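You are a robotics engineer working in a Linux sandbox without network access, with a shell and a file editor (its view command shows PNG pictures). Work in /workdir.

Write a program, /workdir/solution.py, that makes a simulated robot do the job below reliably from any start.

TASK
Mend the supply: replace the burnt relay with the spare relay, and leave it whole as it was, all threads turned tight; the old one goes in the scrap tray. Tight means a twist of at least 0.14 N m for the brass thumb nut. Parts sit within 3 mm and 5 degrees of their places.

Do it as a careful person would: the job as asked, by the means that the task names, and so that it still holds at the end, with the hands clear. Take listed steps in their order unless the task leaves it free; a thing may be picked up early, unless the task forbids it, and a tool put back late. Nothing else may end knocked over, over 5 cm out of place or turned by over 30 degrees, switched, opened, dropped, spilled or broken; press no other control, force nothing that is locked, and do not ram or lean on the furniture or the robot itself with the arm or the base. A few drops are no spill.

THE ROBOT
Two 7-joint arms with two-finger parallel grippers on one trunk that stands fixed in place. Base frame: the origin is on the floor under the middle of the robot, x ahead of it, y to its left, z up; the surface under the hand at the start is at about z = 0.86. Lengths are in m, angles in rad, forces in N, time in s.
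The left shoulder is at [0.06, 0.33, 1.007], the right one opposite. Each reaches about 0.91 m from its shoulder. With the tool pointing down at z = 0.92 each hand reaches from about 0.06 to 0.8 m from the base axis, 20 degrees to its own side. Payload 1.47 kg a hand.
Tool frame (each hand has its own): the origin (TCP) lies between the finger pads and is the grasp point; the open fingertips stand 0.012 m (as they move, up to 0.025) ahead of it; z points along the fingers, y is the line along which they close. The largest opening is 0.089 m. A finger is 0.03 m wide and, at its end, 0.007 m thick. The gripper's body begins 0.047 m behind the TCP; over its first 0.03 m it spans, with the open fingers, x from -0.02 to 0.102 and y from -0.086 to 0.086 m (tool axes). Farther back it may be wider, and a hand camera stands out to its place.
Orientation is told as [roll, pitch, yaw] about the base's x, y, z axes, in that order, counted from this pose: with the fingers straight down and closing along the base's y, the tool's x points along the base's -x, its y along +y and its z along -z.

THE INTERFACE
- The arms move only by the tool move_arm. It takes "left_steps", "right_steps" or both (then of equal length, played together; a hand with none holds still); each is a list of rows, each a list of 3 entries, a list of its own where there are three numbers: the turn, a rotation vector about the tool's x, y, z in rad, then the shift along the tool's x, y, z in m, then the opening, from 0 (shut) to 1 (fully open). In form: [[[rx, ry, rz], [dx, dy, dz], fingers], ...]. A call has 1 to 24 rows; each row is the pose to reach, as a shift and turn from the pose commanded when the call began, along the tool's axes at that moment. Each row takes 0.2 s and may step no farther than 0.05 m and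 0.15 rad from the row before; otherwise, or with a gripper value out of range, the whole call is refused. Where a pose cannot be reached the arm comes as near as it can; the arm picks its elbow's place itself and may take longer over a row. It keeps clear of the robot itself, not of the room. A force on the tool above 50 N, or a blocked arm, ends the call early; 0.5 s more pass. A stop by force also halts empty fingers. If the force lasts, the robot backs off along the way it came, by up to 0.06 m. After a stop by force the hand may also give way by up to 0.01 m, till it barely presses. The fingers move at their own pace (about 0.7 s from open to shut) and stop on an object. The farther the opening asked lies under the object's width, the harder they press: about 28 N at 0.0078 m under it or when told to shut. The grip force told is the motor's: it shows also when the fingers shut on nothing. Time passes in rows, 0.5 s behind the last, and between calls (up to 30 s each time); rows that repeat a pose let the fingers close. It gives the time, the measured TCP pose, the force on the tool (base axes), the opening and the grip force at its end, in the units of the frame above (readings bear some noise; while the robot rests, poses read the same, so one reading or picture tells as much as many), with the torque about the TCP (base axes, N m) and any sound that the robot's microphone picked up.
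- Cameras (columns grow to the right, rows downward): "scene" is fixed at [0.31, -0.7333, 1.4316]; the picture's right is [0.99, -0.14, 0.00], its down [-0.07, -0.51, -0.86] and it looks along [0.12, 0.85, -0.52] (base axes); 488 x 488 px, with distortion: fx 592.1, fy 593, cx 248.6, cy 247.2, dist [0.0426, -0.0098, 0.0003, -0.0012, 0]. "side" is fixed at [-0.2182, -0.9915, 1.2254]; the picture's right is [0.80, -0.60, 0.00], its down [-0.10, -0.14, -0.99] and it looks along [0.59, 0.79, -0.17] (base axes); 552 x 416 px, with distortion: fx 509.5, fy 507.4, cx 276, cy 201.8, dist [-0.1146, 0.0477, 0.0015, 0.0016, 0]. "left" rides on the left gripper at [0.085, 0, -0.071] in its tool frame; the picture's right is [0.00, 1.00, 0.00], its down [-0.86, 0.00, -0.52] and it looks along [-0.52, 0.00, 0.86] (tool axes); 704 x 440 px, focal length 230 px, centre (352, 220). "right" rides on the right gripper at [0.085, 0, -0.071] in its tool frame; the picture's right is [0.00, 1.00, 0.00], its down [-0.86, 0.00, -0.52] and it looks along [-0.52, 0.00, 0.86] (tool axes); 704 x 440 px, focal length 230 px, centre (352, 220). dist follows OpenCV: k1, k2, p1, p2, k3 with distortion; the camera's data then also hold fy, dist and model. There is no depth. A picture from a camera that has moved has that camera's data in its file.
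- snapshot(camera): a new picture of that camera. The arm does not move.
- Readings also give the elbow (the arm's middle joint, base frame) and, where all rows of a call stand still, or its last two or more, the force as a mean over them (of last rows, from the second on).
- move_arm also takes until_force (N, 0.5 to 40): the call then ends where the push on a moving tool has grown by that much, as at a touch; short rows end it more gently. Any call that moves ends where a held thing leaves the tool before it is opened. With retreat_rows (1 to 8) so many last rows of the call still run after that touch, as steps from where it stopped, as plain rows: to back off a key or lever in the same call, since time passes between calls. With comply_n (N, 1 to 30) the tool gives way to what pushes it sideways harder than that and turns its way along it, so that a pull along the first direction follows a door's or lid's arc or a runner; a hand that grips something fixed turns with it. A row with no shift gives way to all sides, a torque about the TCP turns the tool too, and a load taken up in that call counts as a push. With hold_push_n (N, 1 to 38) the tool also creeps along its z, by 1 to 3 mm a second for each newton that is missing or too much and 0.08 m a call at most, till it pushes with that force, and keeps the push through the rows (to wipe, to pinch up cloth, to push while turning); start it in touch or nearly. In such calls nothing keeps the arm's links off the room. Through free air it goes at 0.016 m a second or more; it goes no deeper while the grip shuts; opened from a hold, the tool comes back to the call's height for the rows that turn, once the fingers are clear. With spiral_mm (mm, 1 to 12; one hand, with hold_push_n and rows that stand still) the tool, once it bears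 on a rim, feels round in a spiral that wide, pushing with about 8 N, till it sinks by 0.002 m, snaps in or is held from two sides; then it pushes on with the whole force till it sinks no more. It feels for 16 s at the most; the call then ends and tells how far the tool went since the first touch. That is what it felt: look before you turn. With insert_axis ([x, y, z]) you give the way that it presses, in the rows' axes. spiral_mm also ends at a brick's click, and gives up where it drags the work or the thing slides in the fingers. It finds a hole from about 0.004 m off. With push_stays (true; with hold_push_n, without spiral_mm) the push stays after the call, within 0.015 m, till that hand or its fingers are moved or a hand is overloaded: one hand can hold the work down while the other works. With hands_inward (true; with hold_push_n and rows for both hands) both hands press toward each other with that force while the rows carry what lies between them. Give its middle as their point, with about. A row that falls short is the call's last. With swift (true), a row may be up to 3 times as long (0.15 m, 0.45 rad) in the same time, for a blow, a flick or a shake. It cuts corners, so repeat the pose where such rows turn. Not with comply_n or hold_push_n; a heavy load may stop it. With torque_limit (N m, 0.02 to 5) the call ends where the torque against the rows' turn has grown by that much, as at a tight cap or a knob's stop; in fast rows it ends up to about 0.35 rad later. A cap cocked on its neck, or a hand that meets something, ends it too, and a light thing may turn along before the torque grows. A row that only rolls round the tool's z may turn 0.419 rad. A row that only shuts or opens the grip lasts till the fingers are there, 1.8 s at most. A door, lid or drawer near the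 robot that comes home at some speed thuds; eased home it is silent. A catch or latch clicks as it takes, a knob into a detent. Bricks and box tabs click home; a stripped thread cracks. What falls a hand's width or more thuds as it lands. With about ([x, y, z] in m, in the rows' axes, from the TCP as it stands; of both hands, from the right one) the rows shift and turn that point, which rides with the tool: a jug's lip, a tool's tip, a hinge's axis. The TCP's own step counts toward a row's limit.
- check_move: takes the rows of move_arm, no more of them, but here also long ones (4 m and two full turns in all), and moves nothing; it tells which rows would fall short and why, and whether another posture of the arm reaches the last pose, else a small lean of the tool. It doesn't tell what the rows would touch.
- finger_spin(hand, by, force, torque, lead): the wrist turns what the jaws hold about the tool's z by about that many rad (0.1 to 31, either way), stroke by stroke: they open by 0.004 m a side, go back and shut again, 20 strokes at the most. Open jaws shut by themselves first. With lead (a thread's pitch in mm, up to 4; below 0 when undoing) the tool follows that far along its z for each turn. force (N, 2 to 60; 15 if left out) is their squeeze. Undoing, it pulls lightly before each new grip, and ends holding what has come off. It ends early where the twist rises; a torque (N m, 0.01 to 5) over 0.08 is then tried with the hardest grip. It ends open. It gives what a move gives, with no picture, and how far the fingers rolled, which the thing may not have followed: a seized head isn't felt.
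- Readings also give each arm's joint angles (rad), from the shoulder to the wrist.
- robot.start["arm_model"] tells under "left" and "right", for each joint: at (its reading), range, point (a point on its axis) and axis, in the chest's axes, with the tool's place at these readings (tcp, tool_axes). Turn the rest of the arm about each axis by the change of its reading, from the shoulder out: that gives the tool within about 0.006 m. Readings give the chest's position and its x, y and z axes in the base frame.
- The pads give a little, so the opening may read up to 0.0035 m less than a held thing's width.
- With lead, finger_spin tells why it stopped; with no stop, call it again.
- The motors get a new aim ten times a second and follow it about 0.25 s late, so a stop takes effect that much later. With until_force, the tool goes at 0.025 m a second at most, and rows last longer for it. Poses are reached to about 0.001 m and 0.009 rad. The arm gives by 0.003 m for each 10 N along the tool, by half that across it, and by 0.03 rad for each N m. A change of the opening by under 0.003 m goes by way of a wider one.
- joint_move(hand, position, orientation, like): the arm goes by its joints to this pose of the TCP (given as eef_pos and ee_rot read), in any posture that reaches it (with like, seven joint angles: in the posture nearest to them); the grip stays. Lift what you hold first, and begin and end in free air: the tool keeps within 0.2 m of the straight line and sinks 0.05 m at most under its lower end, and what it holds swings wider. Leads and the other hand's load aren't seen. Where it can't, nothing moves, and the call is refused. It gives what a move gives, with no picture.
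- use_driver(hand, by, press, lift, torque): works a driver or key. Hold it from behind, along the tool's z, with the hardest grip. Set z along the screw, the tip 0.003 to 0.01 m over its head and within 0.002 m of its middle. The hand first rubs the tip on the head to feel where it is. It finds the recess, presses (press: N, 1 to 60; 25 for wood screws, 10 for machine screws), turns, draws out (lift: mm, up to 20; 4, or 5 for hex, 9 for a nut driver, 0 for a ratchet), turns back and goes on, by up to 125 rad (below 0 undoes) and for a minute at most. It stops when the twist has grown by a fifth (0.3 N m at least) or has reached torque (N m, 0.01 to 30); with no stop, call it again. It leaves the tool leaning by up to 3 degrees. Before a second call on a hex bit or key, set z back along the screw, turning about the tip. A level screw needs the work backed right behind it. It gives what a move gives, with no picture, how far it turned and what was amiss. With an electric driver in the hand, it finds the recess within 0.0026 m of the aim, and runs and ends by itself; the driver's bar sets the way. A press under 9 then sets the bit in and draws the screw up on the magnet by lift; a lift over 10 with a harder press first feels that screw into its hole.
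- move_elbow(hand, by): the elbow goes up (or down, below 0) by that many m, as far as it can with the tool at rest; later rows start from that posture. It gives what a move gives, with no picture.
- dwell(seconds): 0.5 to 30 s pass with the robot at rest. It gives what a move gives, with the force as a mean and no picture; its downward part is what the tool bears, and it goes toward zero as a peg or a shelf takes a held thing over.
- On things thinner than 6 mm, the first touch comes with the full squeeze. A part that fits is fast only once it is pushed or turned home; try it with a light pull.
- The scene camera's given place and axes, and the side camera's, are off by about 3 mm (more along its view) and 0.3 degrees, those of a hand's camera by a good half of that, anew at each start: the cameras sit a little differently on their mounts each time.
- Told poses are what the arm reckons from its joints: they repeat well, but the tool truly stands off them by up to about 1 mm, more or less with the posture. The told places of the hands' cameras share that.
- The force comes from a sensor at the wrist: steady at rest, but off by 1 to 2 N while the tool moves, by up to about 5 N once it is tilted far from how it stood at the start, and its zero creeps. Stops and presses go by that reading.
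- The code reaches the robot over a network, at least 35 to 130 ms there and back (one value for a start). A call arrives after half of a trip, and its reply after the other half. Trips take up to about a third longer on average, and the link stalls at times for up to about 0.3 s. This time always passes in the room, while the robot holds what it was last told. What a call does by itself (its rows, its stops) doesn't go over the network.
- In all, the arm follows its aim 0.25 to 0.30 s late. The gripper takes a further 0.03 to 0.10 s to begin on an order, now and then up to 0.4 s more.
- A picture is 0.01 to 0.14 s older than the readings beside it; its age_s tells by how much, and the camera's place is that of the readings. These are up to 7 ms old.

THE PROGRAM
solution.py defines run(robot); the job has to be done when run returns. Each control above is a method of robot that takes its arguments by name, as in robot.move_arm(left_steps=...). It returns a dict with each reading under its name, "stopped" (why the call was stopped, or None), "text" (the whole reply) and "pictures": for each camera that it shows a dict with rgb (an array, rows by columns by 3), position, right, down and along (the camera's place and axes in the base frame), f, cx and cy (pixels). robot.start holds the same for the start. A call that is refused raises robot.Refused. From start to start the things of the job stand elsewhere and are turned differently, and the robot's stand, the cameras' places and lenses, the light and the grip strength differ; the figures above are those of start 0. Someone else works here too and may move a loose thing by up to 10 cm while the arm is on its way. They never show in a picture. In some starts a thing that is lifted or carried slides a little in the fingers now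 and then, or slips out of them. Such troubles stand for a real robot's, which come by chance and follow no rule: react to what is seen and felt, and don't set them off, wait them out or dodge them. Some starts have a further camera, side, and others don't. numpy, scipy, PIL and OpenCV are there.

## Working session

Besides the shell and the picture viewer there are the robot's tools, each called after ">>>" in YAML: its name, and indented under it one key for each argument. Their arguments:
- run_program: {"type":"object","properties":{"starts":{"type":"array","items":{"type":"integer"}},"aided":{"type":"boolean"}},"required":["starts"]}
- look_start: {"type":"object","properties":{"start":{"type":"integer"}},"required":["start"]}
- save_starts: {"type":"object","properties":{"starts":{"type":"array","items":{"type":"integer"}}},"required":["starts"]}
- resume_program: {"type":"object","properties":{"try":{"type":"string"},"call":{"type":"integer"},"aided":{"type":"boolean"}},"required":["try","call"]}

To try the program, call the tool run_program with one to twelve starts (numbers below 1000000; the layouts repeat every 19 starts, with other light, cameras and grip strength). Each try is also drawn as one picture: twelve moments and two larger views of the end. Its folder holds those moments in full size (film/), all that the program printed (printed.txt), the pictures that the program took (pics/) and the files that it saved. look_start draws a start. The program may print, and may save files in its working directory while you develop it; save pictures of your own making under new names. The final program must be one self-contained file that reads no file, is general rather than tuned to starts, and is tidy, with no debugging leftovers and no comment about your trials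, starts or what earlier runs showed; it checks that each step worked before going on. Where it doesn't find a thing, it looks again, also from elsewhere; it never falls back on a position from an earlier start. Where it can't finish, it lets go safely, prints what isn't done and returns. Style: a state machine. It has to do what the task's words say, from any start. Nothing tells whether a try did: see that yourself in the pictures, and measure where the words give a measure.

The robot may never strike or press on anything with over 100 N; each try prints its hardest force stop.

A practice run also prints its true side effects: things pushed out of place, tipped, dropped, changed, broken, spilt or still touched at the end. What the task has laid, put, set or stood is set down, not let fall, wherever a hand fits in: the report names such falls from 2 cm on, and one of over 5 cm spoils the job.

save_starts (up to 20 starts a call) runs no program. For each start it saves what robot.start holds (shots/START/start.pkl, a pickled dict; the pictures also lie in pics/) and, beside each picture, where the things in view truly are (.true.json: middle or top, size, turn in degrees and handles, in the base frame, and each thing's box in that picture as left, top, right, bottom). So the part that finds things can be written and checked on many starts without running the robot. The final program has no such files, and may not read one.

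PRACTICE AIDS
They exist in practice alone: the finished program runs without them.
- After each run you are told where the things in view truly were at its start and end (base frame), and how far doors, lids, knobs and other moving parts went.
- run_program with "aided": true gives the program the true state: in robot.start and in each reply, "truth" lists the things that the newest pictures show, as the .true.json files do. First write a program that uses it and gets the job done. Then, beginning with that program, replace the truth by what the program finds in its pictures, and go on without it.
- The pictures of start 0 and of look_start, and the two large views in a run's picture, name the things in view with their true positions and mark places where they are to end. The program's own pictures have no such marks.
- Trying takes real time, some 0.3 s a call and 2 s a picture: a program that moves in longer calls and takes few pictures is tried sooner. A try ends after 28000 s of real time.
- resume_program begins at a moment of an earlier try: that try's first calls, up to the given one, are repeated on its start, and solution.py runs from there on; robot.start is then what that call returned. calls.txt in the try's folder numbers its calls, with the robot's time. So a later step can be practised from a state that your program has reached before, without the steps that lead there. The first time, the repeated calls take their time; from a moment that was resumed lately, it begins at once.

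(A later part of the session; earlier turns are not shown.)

```bash
cd /workdir && ls && wc -l src/* && cat build.sh && cat dev/drop.sh dev/h_drop.py && cat src/a_base.py
```

```text
build.sh
dev
old
pics
runs
shots
solution.py
src
start0
v
  129 src/a_base.py
  127 src/b_view.py
  245 src/c_shape.py
  242 src/d_find.py
  231 src/e_arm.py
  165 src/f_parts.py
  422 src/g_bench.py
  417 src/h_job.py
 1978 total
#!/bin/bash
# [HOOK=dev/x.py] build.sh [final | TRY CALL]
cd /workdir
if [ "$1" = final ]; then cat src/*.py > solution.py; else cat src/*.py dev/wrap.py $HOOK > solution.py
  if [ -n "$2" ]; then echo "_RESUME = '$(cat runs/$1/state_$2.txt)'" >> solution.py; fi
fi
python3 -c "import ast;ast.parse(open('solution.py').read())" && python3 -c "import solution" && wc -l solution.py
#!/bin/bash
# drop.sh SEED STATE...   (env RES="TRY CALL")
cd /workdir; s=$1; shift
(cat dev/h_drop.py; echo "_SEED = $s; _DROPS = '$*'.split()") > /tmp/hook.py
HOOK=/tmp/hook.py ./build.sh $RES

# forced drops: open the fingers by surprise some calls after a part has been lifted
def _hook(proxy):
    rng = np.random.default_rng(int(abs(proxy.start['left_eef_pos'][1]) * 1e4) + int(abs(proxy.start['right_eef_pos'][0]) * 1e4) + _SEED)
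    todo = list(_DROPS); wait = {}
    _call = Arm.call
    def call(self, control, **k):
        part = self.load
        key = part and next((d for d in todo if d == proxy.state), None)
        if key and control in ('move_arm', 'joint_move') and self.tool[2, 3] > 0.965 and 'hold_push_n' not in k:
            if key not in wait: wait[key] = rng.integers(0, 3)
            wait[key] -= 1
            if wait[key] < 0 or 'until_force' in k:
                todo.remove(key); wait.pop(key)
                h = self.name; o = (self.width + 0.008) / FULL_OPENING
                if control == 'joint_move':
                    d = self.tool[:3, :3].T @ (np.array(k['position']) - self.tool[:3, 3]) * rng.uniform(0, 1)
                    self.readings.update(self.robot.move_arm(**{h + '_steps': [[[0, 0, 0], (d * i / 5).tolist(), 0] for i in range(1, 6)]}))
                self.robot.move_arm(**{h + '_steps': [[[0, 0, 0], [0, 0, 0], o]]})
                self.readings.update(self.robot.move_arm(**{h + '_steps': [[[0, 0, 0], [0, 0, 0], 0]]}))
                _log('### DROP', key, _sh(self.held))
                return _call(self, 'dwell', seconds=0.5)
        return _call(self, control, **k)
    Arm.call = call
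    _rec = Job.recover
    def recover(self, part):
        try: _rec(self, part)
        finally:
            name = [n for n in proxy.truth if part.name.split()[0] in n and 'case' not in n][0]
            c = min(proxy.truth[name], key=lambda t: math.dist(t[0], part.centre))
            print(f"  ->{part.status.name[:4]} tilt {math.degrees(math.acos(min(1, max(-1, part.pose[2, 2])))):.0f}/{c[2]} z{c[0][2]} err {1000 * math.dist(c[0], part.centre):.0f}")
    Job.recover = recover
_HOOKS.append(_hook)
"""Replace the burnt relay of a bench supply with the spare one.

The job runs as a state machine over what is known of the parts (see Job).  Each
part is found by fitting a model of its edges to the pictures.  It is looked at
again just before it is gripped or set down, and every step is checked by sight
or touch before the next one begins.
"""
import copy
import math
from collections import Counter, namedtuple
from contextlib import suppress
from enum import Enum, auto
from itertools import combinations, product

import cv2
import numpy as np
from scipy import ndimage
from scipy.optimize import least_squares
from scipy.spatial.transform import Rotation

# ---------------------------------------------------------------------- sizes
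# Lengths are in metres.  A part's frame has its origin in the middle of its
# underside, with z up and x along the supply's long side.

BENCH = 0.86                        # height of the bench top
CASE = (0.200, 0.120, 0.064)
WALL = 0.003
COVER = (0.200, 0.120, 0.003)
HANDLE = (0.060, 0.014, 0.020)
STUD_X, STUD_TOP = 0.086, 0.077     # the studs, in the case's frame
SOCKET = (0.036, 0.0, 0.0137)       # a relay that is plugged in, likewise
RELAY = (0.021, 0.028, 0.0415)      # with its pins
PINS = 0.0065
NUT_RADIUS, NUT_HEIGHT = 0.011, 0.013
COLLAR_RADIUS, COLLAR = 0.0065, 0.004   # the nut's narrow lower end
PITCH = 0.0008
TRAY = (0.130, 0.100, 0.030)
TRAY_FLOOR = 0.004

HANDS = ("right", "left")
SHOULDER = {"right": np.array([0.06, -0.33, 1.007]), "left": np.array([0.06, 0.33, 1.007])}
FULL_OPENING = 0.0888
DOWN = np.diag([-1.0, 1.0, -1.0, 1.0])      # the tool's axes at zero roll, pitch and yaw


# ---------------------------------------------------------------------- poses

def pose(position=(0, 0, 0), turn=(0, 0, 0)):
    """A 4 x 4 pose from a position and a rotation vector."""
    matrix = np.eye(4)
    matrix[:3, :3] = Rotation.from_rotvec(turn).as_matrix()
    matrix[:3, 3] = position
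    return matrix


def level(x, y, z, yaw=0.0):
    return pose((x, y, z), (0, 0, yaw))


def shifted(matrix, x=0.0, y=0.0, z=0.0):
    """The pose moved along the base's axes."""
    return pose((x, y, z)) @ matrix


def at_height(matrix, z):
    return shifted(matrix, z=z - matrix[2, 3])


def levelled(matrix, z):
    return level(matrix[0, 3], matrix[1, 3], z, yaw_of(matrix))


def inverse(matrix):
    return np.linalg.inv(matrix)


def carry(matrix, points):
    """Points of a frame, told in the frame that holds it."""
    return np.asarray(points, float) @ matrix[:3, :3].T + matrix[:3, 3]


def turn_of(matrix):
    return Rotation.from_matrix(matrix[:3, :3]).as_rotvec()


def yaw_of(matrix):
    return math.atan2(-matrix[0, 1], matrix[1, 1])


def tilt_of(matrix):
    return math.acos(min(1.0, abs(matrix[2, 2])))


def heading(angle):
    return np.array([math.cos(angle), math.sin(angle)])


def wrap(angle, period=2 * math.pi):
    return (angle + period / 2) % period - period / 2


def apart(a, b):
    """The level distance between two poses."""
    return float(np.linalg.norm(a[:2, 3] - b[:2, 3]))


def block(size, x=0.0, y=0.0, z=0.0):
    """The low and the high corner of a box that stands at this place."""
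    half = np.array([size[0] / 2, size[1] / 2, 0.0])
    return np.array([-half, half + (0, 0, size[2])]) + (x, y, z)


def corners(low, high):
    return np.array([(x, y, z) for x in (low[0], high[0]) for y in (low[1], high[1])
                     for z in (low[2], high[2])])


def entries(points, eye, blocks):
    """Where the lines from points to an eye enter each block, as shares of the way; nan for a miss."""
    sight = eye - points
    ends = (np.array(blocks)[:, :, None] - points) / np.where(sight == 0, 1e-9, sight)
    enter, leave = ends.min(1).max(2), ends.max(1).min(2)
    return np.where(enter < leave, enter, np.nan)


def fingertip_lead(opening):
    """How far the fingertips stand ahead of the TCP; the fingers swing on links."""
    return math.sqrt(0.055 ** 2 - (opening / 2 - 0.0089) ** 2) - 0.030
```

```bash
cd /workdir && cat src/e_arm.py src/f_parts.py
```

```text
# ----------------------------------------------------------------------- arms

HOVER = 0.985           # the height of the TCP at which an empty hand clears all on the bench
HEADROOM = 0.953        # and the height at which what it carries does
FULL_STRETCH = 0.643    # from shoulder to wrist
EASY_STRETCH = 0.630
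LEAST_STRETCH = 0.215
FULL_TWIST = 2.9        # of the wrist, counted from where the camera is on the far side
UPPER_ARM, FOREARM, WRIST_DROP, WRIST_OFFSET = 0.2977, 0.3512, 0.247, 0.076


class Setback(Exception):
    """A step did not work out."""


class Arm:
    """One arm with its gripper and its camera."""

    def __init__(self, robot, name, readings):
        self.robot, self.name, self.readings = robot, name, readings
        self.shoulder = SHOULDER[name]
        self.opening = FULL_OPENING     # as ordered
        self.mount = None               # the camera's true place against its told one
        self.load = None                # the part in the fingers
        self.grasp = None               # the tool's pose in that part's frame
        self.parked = False

    @property
    def tool(self):
        turn = Rotation.from_euler("xyz", self.readings[f"{self.name}_ee_rot"]).as_rotvec()
        return pose(self.readings[f"{self.name}_eef_pos"], turn) @ DOWN

    @property
    def width(self):
        return self.readings[f"{self.name}_gripper_width"]

    @property
    def push(self):
        """The upward force on the tool."""
        return self.readings[f"{self.name}_ft_force"][2]

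    @property
    def twisting(self):
        """The twist on the tool, counter-clockwise as seen from above."""
        return self.readings[f"{self.name}_moment"][2]

    @property
    def held(self):
        """The pose of the part in the fingers."""
        return self.tool @ inverse(self.grasp)

    @property
    def cruise(self):
        """The height at which the hand clears all on the bench with what it holds."""
        hanging = self.tool[2, 3] - self.load.kind.shape.bottom(self.held) if self.load else 0.0
        return max(HOVER, HEADROOM + hanging)

    def call(self, control, **arguments):
        try:
            reply = getattr(self.robot, control)(**arguments)
        except self.robot.Refused as refusal:
            raise Setback(f"{control} was refused: {refusal}") from refusal
        self.readings.update(reply)
        if self.load and self.width < self.load.width(self.grasp) - 0.005:
            part = self.unload(Status.LOST)
            self.rest()
            self.set_fingers(0.035)
            raise Setback(f"the {part.name} slipped out of the fingers")
        return reply

    def take(self, part, where):
        self.load, self.grasp, part.status = part, inverse(where) @ self.tool, Status.HELD

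    def unload(self, status):
        """Note that the held part leaves the hand where it is now, and return it."""
        part = self.load
        part.pose, part.status = self.held, status
        self.load = self.grasp = None
        return part

    # What the arm can reach.

    def azimuth(self, tool):
        return math.atan2(tool[1, 3] - self.shoulder[1], tool[0, 3] - self.shoulder[0])

    def twist(self, tool):
        return wrap(yaw_of(tool) - self.azimuth(tool) - math.pi)

    def with_twist(self, position, twist):
        """The pose of the tool that points down at this place, with the wrist so turned."""
        return level(*position, twist + self.azimuth(pose(position)) + math.pi) @ DOWN

    def wrist(self, tool):
        along = tool[:3, 2]
        flange = tool[:3, 3] - WRIST_DROP * along - self.shoulder
        outward = flange - (flange @ along) * along
        return flange - WRIST_OFFSET * outward / np.linalg.norm(outward)

    def stretch(self, tool):
        return float(np.linalg.norm(self.wrist(tool)))

    def strain(self, tool):
        """How unwelcome it is to work at this pose; infinite where it cannot be done."""
        stretch = max(self.stretch(tool), self.stretch(at_height(tool, HOVER)))
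        crowding = tool[1, 3] * -np.sign(self.shoulder[1])      # on the other arm's side
        if not LEAST_STRETCH < stretch < FULL_STRETCH or abs(self.twist(tool)) > FULL_TWIST or crowding > 0.21:
            return math.inf
        return max(0.0, stretch - EASY_STRETCH) * 200

    def within_reach(self, tool):
        """The pose, drawn in toward the shoulder as far as it has to be."""
        while self.stretch(tool) > FULL_STRETCH:
            tool = shifted(tool, *-0.002 * heading(self.azimuth(tool)))
        return tool

    def posture(self, tool):
        """Joint angles with the elbow upright, which keeps it off the wall and the other arm."""
        wrist = self.wrist(tool)
        span = min(np.linalg.norm(wrist), 0.648)
        bend = math.acos((UPPER_ARM ** 2 + FOREARM ** 2 - span ** 2) / (2 * UPPER_ARM * FOREARM))
        lift = math.acos((UPPER_ARM ** 2 + span ** 2 - FOREARM ** 2) / (2 * UPPER_ARM * span))
        second = math.atan2(math.hypot(*wrist[:2]), wrist[2]) - lift - 0.177
        fourth = math.pi + 0.4 - bend
        azimuth = self.azimuth(tool)
        sixth = math.pi - second - fourth + math.asin(tool[:2, 2] @ heading(azimuth))
        last = self.twist(tool) * (1 if self.name == "left" else -1)
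        return [-azimuth, second, 0.0, fourth, 0.0, sixth, last]

    # Moving.

    def play(self, steps, **options):
        """Run poses, each told in the frame of the tool as it stands."""
        rows = [[turn_of(step).tolist(), step[:3, 3].tolist(), self.opening / FULL_OPENING]
                for step in steps]
        self.parked = False
        return self.call("move_arm", **{f"{self.name}_steps": rows}, **options)

    def move(self, target, step=0.03, **options):
        """Go straight to a nearby pose."""
        change = inverse(self.tool) @ target
        shift, turn = change[:3, 3], turn_of(change)
        count = max(1, math.ceil(np.linalg.norm(shift) / step), math.ceil(np.linalg.norm(turn) / 0.12))
        count = min(count, 24)
        return self.play([pose(shift * k / count, turn * k / count)
                          for k in range(1, count + 1)], **options)

    def rise(self, height, step=0.03, **options):
        """Go up or down by so much, and leave the aim otherwise as it is."""
        return self.move(shifted(self.tool, z=height), step, **options)

    def feel_down(self, depth, force=3.0):
        """Sink gently by this depth at the most; true if something was touched."""
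        return self.rise(-depth, 0.0015, until_force=force)["stopped"] is not None

    def ease_to(self, target, tolerance=0.0004):
        """Come down onto a pose in short steps, each of which mends what is left of the error."""
        for height in (0.004, 0.002, 0.0, 0.0, 0.0):
            self.move(shifted(target, z=height), 0.015)
            turned = abs(wrap(yaw_of(self.tool) - yaw_of(target)))
            if height == 0 and apart(self.tool, target) < tolerance and turned < 10 * tolerance:
                break

    def ease_off(self, slack):
        """Rise until the tool bears no more than this force, which it had in free air."""
        for _ in range(6):
            if self.push - slack < 2.0:
                break
            self.rise(0.0003 * (self.push - slack), comply_n=2.0)

    def withdraw(self):
        if self.tool[2, 3] < self.cruise - 0.004:
            self.move(self.within_reach(at_height(self.tool, self.cruise)))

    def hover(self, target):
        """Go to the place over a pose, or as near to it as the arm reaches."""
        self.travel(self.within_reach(at_height(target, self.cruise)))

    def travel(self, target):
        """Go to a pose at or above the cruising height, by legs short enough to be straight."""
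        self.withdraw()
        start = self.tool
        twists = (np.clip(self.twist(start), -3.0, 3.0), np.clip(self.twist(target), -3.0, 3.0))
        distance = np.linalg.norm(target[:3, 3] - start[:3, 3])
        if distance < 0.04 and abs(twists[1] - twists[0]) < 0.3:
            self.move(target)
        else:
            legs = max(1, math.ceil(distance / 0.15))
            for share in np.arange(1, legs + 1) / legs:
                position = start[:3, 3] + share * (target[:3, 3] - start[:3, 3])
                via = self.with_twist(position, twists[0] + share * (twists[1] - twists[0]))
                self._swing(target if share == 1 else self.within_reach(via))
        if np.linalg.norm(self.tool[:3, 3] - target[:3, 3]) > 0.01:
            raise Setback(f"the {self.name} hand did not get where it was sent")

    def _swing(self, target):
        self.parked = False
        angles = Rotation.from_matrix((target @ DOWN)[:3, :3]).as_euler("xyz")
        self.call("joint_move", hand=self.name, position=target[:3, 3].tolist(),
                  orientation=angles.tolist(), like=self.posture(target))

    def park(self):
        """Hold the hand high on its own side, looking at the bench."""
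        if not self.parked:
            side = np.sign(self.shoulder[1])
            self.travel(self.with_twist((0.40, 0.34 * side, 1.27), 2.4 * side))
            self.parked = True

    def roll(self, angle, lead=0.0, **options):
        """Turn about the tool's axis, clockwise as seen from above, and advance along it."""
        count = max(1, math.ceil(abs(angle) / 0.41))
        return self.play([pose((0, 0, lead * k / count), (0, 0, angle * k / count))
                          for k in range(1, count + 1)], **options)

    def set_fingers(self, opening):
        self.opening = min(opening, FULL_OPENING)
        self.play([np.eye(4)])

    def rest(self):
        self.call("dwell", seconds=0.5)

    # Looking.

    def view(self, picture):
        return View(picture, self.mount, self.width, self.tool)

    def look(self):
        if not self.parked:
            self.rest()
        return self.view(self.call("snapshot", camera=self.name)["pictures"][self.name])


# ---------------------------------------------------------------------- parts

class Status(Enum):
    FITTED = auto()     # at its place in the supply
    HELD = auto()
    LOOSE = auto()      # lying at a known place
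    LOST = auto()       # fallen or moved, and not yet found again
    SCRAPPED = auto()


def open_box(size, wall, floor):
    length, width, height = size
    return ([block((length, width, floor))]
            + [block((wall, width, height), x=side * (length - wall) / 2) for side in (-1, 1)]
            + [block((length, wall, height), y=side * (width - wall) / 2) for side in (-1, 1)])


# What the hand has to keep clear of in and on the case.
CASE_BLOCKS = (
    open_box(CASE, WALL, 0.007)
    + [block((0.022, 0.018, CASE[2]), side * 0.088) for side in (-1, 1)]            # lugs
    + [block((0.005, 0.005, STUD_TOP), side * STUD_X) for side in (-1, 1)]
    + [block((0.04, 0.014, 0.04), side * 0.05, -side * 0.067) for side in (-1, 1)]  # terminals
    + [block((0.062, 0.060, 0.050), -0.047, 0.018),                                 # transformer
       block((0.042, 0.020, 0.042), -0.044, -0.037),                                # capacitors
       block((0.025, 0.032, SOCKET[2] + PINS), SOCKET[0])])

PAD_WIDTH = 0.030
FINGER_ROOM = 0.014     # how much wider than a part the fingers open
TIPPING_LEAN = 1.1      # of the hand that takes a part in order to turn it up


def hand_points(opening):
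    """Points all over the low parts of the gripper and its camera, in the tool's frame."""
    tip = fingertip_lead(opening)
    finger = [(x, opening / 2 + share * (0.007 + max(0.0, 0.25 * back - 0.002)), tip - back)
              for x in np.linspace(-0.5, 0.5, 5) * PAD_WIDTH for share in (0, 1)
              for back in np.arange(0, 0.07, 0.006)]
    body = [(x, y, -0.047) for x in (-0.02, 0.0, 0.02) for y in np.arange(0, 0.076, 0.0125)]
    body += [(x, y, -0.047) for x in np.arange(0.042, 0.103, 0.015) for y in (0.0, 0.015, 0.03)]
    wrist = [(0.045 * x, 0.045 * abs(y), z) for x, y in circle(1, 8) for z in (-0.1, -0.15, -0.2)]
    half = np.array(finger + body + wrist)
    return np.vstack([half, half * (1, -1, 1)])


# How the hand may stand to a part: its lean, and its shift across the pads.
STANCES = ([(lean, 0.0) for lean in (0.0, -0.2, 0.2, -0.35, 0.35, -0.5, 0.5)]
           + [(0.0, -0.009), (0.0, 0.009)])


class Part:
    """A thing to be handled.  seat is its place in the supply's frame, where it has one."""

    SIDES = 4           # from which it can be gripped
    GRIP = 0.0          # the height of the TCP in the part's frame when it is held squarely
    SEAT_PLAY = 0.002   # how high over its seat it may be, and still count as being there

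    def __init__(self, name, kind, blocks, status, seat=None):
        self.name, self.kind, self.blocks, self.status, self.seat = name, kind, blocks, status, seat
        self.finder = kind      # for when it may lie any way up
        self.size = np.ptp(np.vstack(blocks), axis=0)
        cells = Grid(-self.size[:2] / 2, self.size[:2] / 2 + 1e-6, self.size[0] / 10).points
        self.footprint = np.insert(cells.reshape(-1, 2), 2, 0.0, axis=1)
        self.pose = None
        self.just_found = False
        self.blocked = []       # the tool's poses that could not be reached at it

    @property
    def centre(self):
        return carry(self.pose, self.kind.shape.centre)

    @property
    def quarters(self):
        """By how many quarter turns it is tipped over."""
        return round(2 * math.acos(np.clip(self.pose[2, 2], -1, 1)) / math.pi)

    @property
    def bottom(self):
        return self.kind.shape.bottom(self.pose)

    def lying(self, where):
        """A copy at another pose, to plan with."""
        part = copy.copy(self)
        part.pose = where
        return part

    def width(self, grasp):
        """Between the pads; the last block is the one that is gripped."""
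        return np.ptp(self.blocks[-1], axis=0)[np.argmax(np.abs(grasp[:3, 1]))]

    def is_square(self, grasp):
        """Whether a grasp is good enough to fit the part with."""
        return grasp[2, 2] < -0.995 and math.dist(grasp[:3, 3], (0, 0, self.GRIP)) < 0.005

    def from_above(self, stances):
        """Grasps all round the part's top, which lean about the middle of the pads."""
        pads = pose((0, 0, 0.012))
        return [level(0, 0, self.GRIP, 2 * math.pi * k / self.SIDES) @ DOWN
                @ pads @ pose((shift, 0, 0), (0, lean, 0)) @ inverse(pads)
                for lean, shift in stances for k in range(self.SIDES)]

    def pinch(self, closing, lean, shift=0.0):
        """A grasp on the part as it lies, with the lower corner of the pads just off the ground."""
        along = closing * closing[2] - UP
        along /= np.linalg.norm(along)
        tool = np.eye(4)
        tool[:3, :3] = np.column_stack([np.cross(closing, along), closing, along])
        tool = tool @ pose(turn=(0, lean, 0))
        across = tool[:3, 0] * (1 if tool[2, 0] >= 0 else -1)
        corner = self.centre - across * PAD_WIDTH * max(0.0, 0.5 - abs(lean) / 1.6)
        corner[2] = max(self.centre[2] - 0.012, self.bottom + 0.002 + 0.02 * abs(closing[2]))
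        tool[:3, 3] = corner + across * PAD_WIDTH / 2 - tool[:3, 2] * fingertip_lead(0.022)
        return inverse(self.pose) @ tool @ pose((shift, 0, 0))

    def pinches(self):
        closings = [self.pose[:3, :2] @ way for way in circle(1, self.SIDES)]
        closings += [self.pose[:3, 2], -self.pose[:3, 2]]
        return [self.pinch(closing, *stance)
                for closing in closings if abs(closing[2]) < 0.6 for stance in STANCES]

    def tipping(self, azimuth):
        """The grasp for a quarter turn away from an arm at this azimuth, and where the part ends."""
        rightward = np.append(heading(azimuth - math.pi / 2), 0.0)
        closing = max((self.pose[:3, :2] @ way for way in circle(1, self.SIDES)), key=rightward.dot)
        turned = pose(self.centre, -closing * math.pi / 2) @ shifted(self.pose, *-self.centre)
        return self.pinch(closing, TIPPING_LEAN), shifted(turned, z=BENCH - self.lying(turned).bottom)


class Cover(Part):
    SIDES, GRIP = 2, 0.030

    def __init__(self):
        super().__init__("cover", THE_COVER, [block(COVER), block(HANDLE, z=COVER[2])],
                         Status.FITTED, level(0, 0, CASE[2]))
        self.finder = THE_HANDLE

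    def grasps(self):
        return self.from_above(STANCES[:5])


class Relay(Part):
    GRIP = 0.047

    def __init__(self, name, kind, status):
        super().__init__(name, kind, [block(RELAY)], status, level(*SOCKET))

    def grasps(self):
        standing = self.from_above(STANCES) if self.quarters == 0 else []
        return standing + (self.pinches() if self.pose[2, 2] < 0.98 else [])


class Nut(Part):
    SIDES, GRIP, SEAT_PLAY = 16, 0.0275, 0.008

    def __init__(self, side):
        super().__init__("nut", A_NUT, [block((2 * NUT_RADIUS, 2 * NUT_RADIUS, NUT_HEIGHT))],
                         Status.FITTED, level(side * STUD_X, 0, CASE[2] + COVER[2]))
        self.rise = 0.0         # how far up its stud it is
        self.tight = True

    def grasps(self):
        if self.pose[2, 2] < 0.98:
            return self.pinches()
        return self.from_above(STANCES[:1] + STANCES[-2:]) + self.pinches()
```

```bash
cd /workdir && cat src/g_bench.py
```

```text
# -------------------------------------------------------------- the workbench

ALL_ROUND = (-2.3, -0.8, 0.8, 2.3)      # the wrist's twists for looking from all sides


class Workbench:
    """What is where, and the looking and handling that all steps of the job share."""

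    def __init__(self, robot):
        readings = dict(robot.start)
        self.arms = [Arm(robot, name, readings) for name in HANDS]
        self.active = self.arms[0]
        self.map = BenchMap()
        self.supply = None
        self.cover = Cover()
        self.nuts = [Nut(1), Nut(-1)]
        self.burnt = Relay("burnt relay", THE_BURNT, Status.FITTED)
        self.spare = Relay("spare relay", THE_SPARE, Status.LOOSE)
        self.tray = Part("scrap tray", THE_TRAY, open_box(TRAY, 0.005, TRAY_FLOOR), Status.LOOSE)
        self.parts = [self.cover, *self.nuts, self.burnt, self.spare, self.tray]
        self.cover_place = None         # kept free for the cover

    @property
    def closed(self):
        return self.cover.status is Status.FITTED

    def place_supply(self, where):
        """Note where the supply stands, and with it all that is fitted to it."""
        if self.supply is not None and abs(wrap(yaw_of(where) - yaw_of(self.supply))) > math.pi / 2:
            where = where @ level(0, 0, 0, math.pi)
        self.supply = where
        for part in self.parts:
            if part.status is Status.FITTED:
                part.pose = self.seat_of(part)

    def seat_of(self, part):
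        return levelled(self.supply @ part.seat, BENCH + part.seat[2, 3])

    def holder(self, part):
        return next((arm for arm in self.arms if arm.load is part), None)

    def others(self, part):
        """The other parts that lie about."""
        return [other for other in self.parts if other is not part
                and other.pose is not None and other.status not in (Status.HELD, Status.LOST)]

    def obstacles(self, part):
        """All else that stands about, each as a pose and its blocks."""
        things = [(other.pose, other.blocks) for other in self.others(part)]
        return things + [(levelled(self.supply, BENCH), CASE_BLOCKS)]

    # Choosing a hand.

    def engage(self, arm):
        """Give the room over the bench to this arm, and make sure of its camera."""
        self.clear_for(arm)
        if arm.mount is None and self.supply is not None:
            self.calibrate(arm)
        return arm

    def clear_for(self, arm):
        for other in self.arms:
            if other is not arm:
                other.park()
        self.active = arm

    def nearest_arm(self, place):
        """The arm that best holds its hand over a point."""
        def shortfall(arm):
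            tool = arm.with_twist((*place[:2], HOVER), 0.0)
            return min(arm.strain(tool), 50 + 100 * arm.stretch(tool)) + self.arms.index(arm)
        return min(self.arms, key=shortfall)

    def looking_arm(self, place):
        """The arm at work if it is laden or gets over a point, and else the one that does."""
        arm = self.active
        if arm.load or arm.strain(arm.with_twist((*place[:2], HOVER), 0.0)) < math.inf:
            return arm
        return self.nearest_arm(place)

    def calibrate(self, arm):
        shape, base = (COVER_SHAPE, self.cover.seat) if self.closed else (CASE_SHAPE, np.eye(4))
        views = self.looks_round(arm, self.supply[:2, 3], (1.05, 1.01) * 2)
        for view in views:
            self.add_to_map(view)
        arm.mount = calibrate(shape, views, self.supply @ base)
        if arm.mount is None:
            self.find_supply(views)
            raise Setback(f"the supply was not where the {arm.name} camera looked for it")

    # Looking.

    def scene(self):
        return View(self.arms[0].call("snapshot", camera="scene")["pictures"]["scene"])

    def looks_round(self, arm, place, heights, distance=0.0):
        """Pictures of a place from all sides, with the hand drawn back by a distance."""
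        arm.set_fingers(0.035)
        views = []
        for twist, height in zip(sorted(ALL_ROUND, reverse=bool(arm.twist(arm.tool) > 0)), heights):
            post = arm.with_twist((*place[:2], height), twist) @ pose((distance, 0, 0))
            arm.travel(arm.within_reach(post))
            views.append(arm.look())
        return views

    def add_to_map(self, view):
        tray = self.tray.pose[1, 3] if self.tray.pose is not None else -1.0
        self.map.add(view, self.supply, max(tray + 0.06, self.supply[1, 3] + 0.14))

    def lookouts(self, last):
        """Pictures from one place after another, beginning over the last known one."""
        posts = [] if last is None else [(last[:2, 3], twist) for twist in (2.6, 1.3, 0, -1.3, -2.6)]
        posts += [((0.50, y), twist) for y in (-0.3, -0.05, 0.2) for twist in (2.6, 0.5, -1.6)]
        for (x, y), twist in posts:
            place = (np.clip(x, 0.35, 0.66), np.clip(y, -0.5, 0.3))
            arm = self.looking_arm(place)
            self.clear_for(arm)
            arm.travel(arm.within_reach(arm.with_twist((*place, 1.1), twist)))
            yield arm.look()

    def search(self, name, kind, z, last, views):
        """Find a thing that stands upright in these pictures, or else in new ones."""
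        views, more = list(views), self.lookouts(last)
        while True:
            places = kind.agreed(views[-5:], z)
            if places:
                return places[0] if last is None else min(places, key=lambda p: apart(p, last))
            views.append(next(more, None))
            if views[-1] is None:
                raise Setback(f"the {name} is nowhere to be seen")

    def find_supply(self, views):
        kind, z = (THE_COVER, BENCH + CASE[2]) if self.closed else (THE_CASE, BENCH)
        self.place_supply(levelled(self.search("supply", kind, z, self.supply, views), BENCH))

    def find_standing(self, part, views):
        part.pose = self.search(part.name, part.kind, BENCH, part.pose, views)

    def locate(self, part):
        """Find a part wherever it has come to lie, in ever wider circles."""
        taken = [other.centre for other in self.others(part) if other not in (self.tray, self.cover)]
        tried, views = list(taken), [self.scene()]
        for view in self.lookouts(part.pose):
            views.append(view)
            spots = part.finder.spots(views[-6:])
            for spot in sorted(spots, key=lambda point: math.dist(point, part.centre))[:3]:
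                near = math.dist(spot[:2], part.centre[:2]) < 0.02 + 0.05 * len(views)
                if near and all(math.dist(spot, other) > 0.015 for other in tried):
                    tried.append(spot)
                    where = self.examine(part, spot)
                    if where is not None and all(
                            math.dist(part.lying(where).centre, other) > 0.01 for other in taken):
                        return where
        raise Setback(f"the {part.name} is nowhere to be seen")

    def examine(self, part, spot):
        """The pose of a part that lies about this point, any way up; None if it is not there."""
        arm = self.engage(self.looking_arm(spot))
        views = [view.among(self.obstacles(part))
                 for view in self.looks_round(arm, spot, [HOVER + 0.02] * 4, 0.02)]
        fit = part.finder.lying_at(views, spot)
        if fit is None:
            return None
        where = pins_down(views, fit.pose) if isinstance(part, Relay) else fit.pose
        return part.kind.shape.settled(where)

    def past_load(self, arm, view):
        """The picture without what the held part hides."""
        if not arm.load:
            return view
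        low, high = block(arm.load.size + 0.004, z=-0.002)
        return view.without(carry(arm.held, corners(low, high)))

    def look_at_supply(self, arm):
        """Measure the supply's place from where the hand is, and return the picture."""
        view = arm.look()
        kind, base = (THE_COVER, self.cover.seat) if self.closed else (THE_CASE, np.eye(4))
        fit = kind.near(self.past_load(arm, view), self.supply @ base, 0.014, 0.08, NEARLY_LEVEL)
        if not fit or fit.doubt > 0.0006:
            self.find_supply([self.scene(), view])
            raise Setback("the supply has moved")
        self.place_supply(fit.pose @ inverse(base))
        return view

    def look_at(self, part, arm):
        """Measure a part's place from where the hand is.  It is lost if it is not there."""
        if part.status is Status.FITTED:
            self.look_at_supply(arm)
            return
        view = self.past_load(arm, arm.look())
        fit = part.kind.near(view.among(self.obstacles(part)), part.pose, 0.015, 0.3)
        if fit:
            part.pose = fit.pose
        elif part is self.tray:
            self.find_standing(part, [self.scene(), view])
            raise Setback("the tray has moved")
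        elif not part.just_found:
            part.status = Status.LOST
            raise Setback(f"the {part.name} is not where it was")

    def look_at_load(self, arm, view):
        """Measure how the held part sits in the fingers."""
        kind = arm.load.kind
        fit = kind.near(view, arm.held, 0.004, 0.0, IN_THE_FINGERS[kind])
        if fit:
            arm.take(arm.load, fit.pose)

    # Planning.

    def clearance(self, part, tool, width):
        """How near the open hand comes to anything else; a gap under it counts sixfold."""
        points = carry(tool, hand_points(width + FINGER_ROOM))
        least = 6 * (points[:, 2].min() - BENCH)
        for where, blocks in self.obstacles(part):
            local = carry(inverse(where), points)[:, None]
            low, high = np.moveaxis(np.array(blocks), 1, 0)
            outside = np.maximum(low - local, local - high) * (1, 1, 6)
            gaps = np.linalg.norm(np.maximum(outside, 0), axis=2) + np.minimum(outside.max(2), 0)
            least = min(least, gaps.min())
        return least

    def awkwardness(self, part, arm, tool, grasp):
        """The cost of having the hand at this pose.  The camera is best on the robot's side."""
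        cost = arm.strain(tool) + 0.3 * tool[0, 0] + 5 * tilt_of(tool)
        if cost < math.inf:
            gap = self.clearance(part, tool, part.width(grasp))
            cost += 400 * max(0.0, 0.012 - gap) + 5000 * max(0.0, 0.002 - gap)
        return cost

    def onward(self, part, arm, grasp, goals):
        """The best of the goals for a part that is held so, and the cost of going there."""
        here = arm.twist(part.pose @ grasp if arm.load is not part else arm.tool)

        def cost(goal):
            tool = goal @ grasp
            if not (tilt_of(tool) < 0.6 if part is self.burnt else part.is_square(grasp)):
                return math.inf
            return arm.strain(tool) + 0.3 * tool[0, 0] + 0.15 * abs(arm.twist(tool) - here)
        best = min(goals, key=cost)
        return best, cost(best)

    def choose_grasp(self, part, goals):
        def cost(choice):
            arm, grasp = choice
            tool = part.pose @ grasp
            total = self.awkwardness(part, arm, tool, grasp)
            total += min(self.onward(part, arm, grasp, goals)[1], 5.0)
            total += 0.5 * (part.width(grasp) != part.width(DOWN)) + abs(grasp[2, 1])
            total += 100 * abs((part.centre - tool[:3, 3]) @ tool[:3, 0])
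            total += 20 * sum(np.allclose(tool, other, atol=0.1) for other in part.blocked)
            return total + (2 * (arm is not self.active) if part.just_found else self.arms.index(arm))
        best = min(((arm, grasp) for grasp in part.grasps() for arm in self.arms), key=cost)
        if cost(best) == math.inf:
            raise Setback(f"the {part.name} is out of reach")
        return best

    def can_turn(self, part, arm, where, margin=0.0):
        """Whether an arm can give a part that lies so a quarter turn toward upright."""
        trial = part.lying(where)
        grasp, turned = trial.tipping(arm.azimuth(pose(trial.centre)))
        start, end = where @ grasp, shifted(turned @ grasp, z=0.012)
        return (trial.bottom < BENCH + 0.002 and turned[2, 2] - where[2, 2] > 0.9
                and abs(arm.twist(start)) < 0.35 and arm.strain(start) < math.inf
                and arm.stretch(start) > LEAST_STRETCH + margin
                and arm.stretch(shifted(end, z=0.02)) < FULL_STRETCH - margin
                and all(self.clearance(part, tool, part.width(grasp)) > 0.006 + margin
                        for tool in (start, end)))

    def leeway(self, part, place, room):
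        """By how much a place is farther from all else than it should be."""
        big = part is self.cover
        keep_off = [(other.pose, other.size, 0.045) for other in self.others(part)
                    if other.status is Status.LOOSE]
        keep_off.append((self.supply, (CASE[0], CASE[1] + 0.03), 0.02 if big else 0.045))
        if not big and self.closed and self.spare.status is not Status.FITTED:
            keep_off.append((self.cover_place, COVER, 0.05))
        points = carry(place, part.footprint)
        return min([self.map.grid.read(room, points).min() - (0.012 if big else 0.025)]
                   + [gap_to(where, size, points).min() - gap for where, size, gap in keep_off])

    def free_place(self, part, arm, grasp, next_arm):
        """The handiest bare place for a part that one arm holds so and that the next will take.

        A part that is tipped over is laid with its top toward an arm that can turn it up.
        """
        def remoteness(cell):
            return 4 * math.dist(cell, part.centre[:2]) + 20 * max(0.0, cell[0] - self.supply[0, 3])

        room, cells = self.map.room(), self.map.grid.points[::4, ::4].reshape(-1, 2)
        to_turn = part.quarters > 0 and part is not self.burnt
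        spins = part.SIDES if part.quarters else 8
        lies = [part.kind.shape.lie(part.quarters, 2 * math.pi * k / spins) for k in range(spins)]
        twist = arm.twist(part.pose @ grasp)
        best = (math.inf, None)
        for cell in sorted(cells[self.map.grid.read(room, cells) > 0.012], key=remoteness):
            if remoteness(cell) - 0.3 > best[0]:
                break
            for taker, lie in product(self.arms if to_turn else [next_arm], lies):
                place = level(*cell, BENCH, taker.azimuth(level(*cell, 0))) @ lie
                tool, leeway = place @ grasp, self.leeway(part, place, room)
                cost = (remoteness(cell) + 30 * max(0.0, 0.025 - leeway) + 1000 * max(0.0, -leeway)
                        + 0.15 * abs(arm.twist(tool) - twist) + (taker is not next_arm)
                        + taker.strain(taker.with_twist(tool[:3, 3], 0.0)))
                if leeway < -0.01 or cost - 0.3 > best[0]:
                    continue
                if to_turn and not self.can_turn(part, taker, place, 0.008):
                    cost += 100
                if cost - 0.3 < best[0]:
                    cost += self.awkwardness(part, arm, tool, grasp)
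                    best = min(best, (cost, place), key=lambda entry: entry[0])
        if best[1] is None:
            raise Setback(f"there is no free place for the {part.name}")
        return best[1]

    # Taking and putting.

    def descend(self, arm, target):
        if apart(arm.tool, target) > 0.004:
            arm.move(at_height(target, arm.tool[2, 3]))
        if arm.move(target, 0.005, until_force=6.0)["stopped"]:
            raise Setback("something is in the hand's way")

    def over_case(self, arm, tool):
        """Hover with the hand turned as it is at this pose, where the camera sees all the case."""
        arm.travel(arm.within_reach(level(*self.supply[:2, 3], HOVER + 0.025, yaw_of(tool)) @ DOWN))

    def grip(self, part, goals):
        """Close the fingers on a part, with the hand that is best for going on to a goal."""
        arm, grasp = self.choose_grasp(part, goals)
        self.engage(arm).set_fingers(part.width(grasp) + FINGER_ROOM)
        if part is self.burnt and part.status is Status.FITTED:
            self.over_case(arm, part.pose @ grasp)
        else:
            arm.hover(part.pose @ grasp)
        self.look_at(part, arm)
        if part.status is Status.LOOSE and (part.pose @ grasp)[2, 3] < HOVER - 0.07:
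            self.approach(arm, part, grasp, 0.05)
            self.look_at(part, arm)
        if arm.strain(part.pose @ grasp) == math.inf:
            raise Setback(f"the {part.name} has moved out of this hand's reach")
        self.close_on(arm, part, grasp)
        return arm

    def approach(self, arm, part, grasp, height):
        """Come down to this height over a grasp."""
        try:
            self.descend(arm, shifted(part.pose @ grasp, z=height))
        except Setback:
            part.blocked.append(part.pose @ grasp)
            self.give_up_grasp(arm, part)
            raise

    def close_on(self, arm, part, grasp):
        self.approach(arm, part, grasp, 0.005)
        arm.ease_to(part.pose @ grasp, 0.0007)
        arm.set_fingers(0.0)
        if not -0.004 < arm.width - part.width(grasp) < 0.002:
            arm.set_fingers(max(arm.width + 0.006, part.width(grasp) + FINGER_ROOM))
            self.give_up_grasp(arm, part)
            raise Setback(f"the fingers did not close on the {part.name}")
        part.just_found, part.blocked = False, []
        arm.take(part, part.pose)

    def give_up_grasp(self, arm, part):
        if part.status is Status.LOOSE:
            part.status = Status.LOST
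        arm.withdraw()

    def fetch(self, part, goals):
        """Get a part into a hand, and return that with a goal that it reaches.

        If it reaches none, the part is put aside to be taken anew, and there is no hand.
        """
        arm = self.holder(part) or self.grip(part, goals)
        goal, cost = self.onward(part, arm, arm.grasp, goals)
        if cost < math.inf:
            return arm, goal
        self.put_aside(arm, self.nearest_arm(goals[0][:2, 3]))
        return None, None

    def put_aside(self, arm, next_arm):
        part = arm.load
        part.pose = arm.held
        self.set_down(arm, self.free_place(part, arm, arm.grasp, next_arm))
        self.look_at(part, arm)

    def start_afresh(self, arm, reason):
        """After a fit that failed, put the part aside to be examined and gripped anew."""
        part = arm.load
        self.put_aside(arm, arm)
        part.status = Status.LOST
        raise Setback(reason)

    def set_down(self, arm, place):
        """Lower the held part until it stands on something, and only then let go."""
        part = arm.load
        arm.hover(place @ arm.grasp)
        if part is self.cover:
            self.look_at_load(arm, arm.look())
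        self.land(arm, place)

    def land(self, arm, place):
        part, tool = arm.load, place @ arm.grasp
        ground = part.kind.shape.bottom(place)
        fingers = carry(tool, hand_points(arm.width))[:, 2].min()
        tool = shifted(tool, z=max(0.0, ground - fingers))
        if apart(arm.tool, tool) > 0.004:
            arm.move(at_height(tool, arm.tool[2, 3]))
        touched = arm.move(shifted(tool, z=0.008), 0.005, until_force=5.0)["stopped"]
        if not (touched or arm.feel_down(0.02)) or arm.tool[2, 3] - tool[2, 3] > 0.015:
            self.map.strike(place)
            raise Setback(f"the {part.name} found no footing")
        self.let_go(arm, Status.LOOSE)
        part.pose = shifted(place, *(part.pose - place)[:2, 3])

    def let_go(self, arm, status):
        opening = arm.width + FINGER_ROOM
        arm.unload(status)
        arm.set_fingers(opening)
        arm.withdraw()
```

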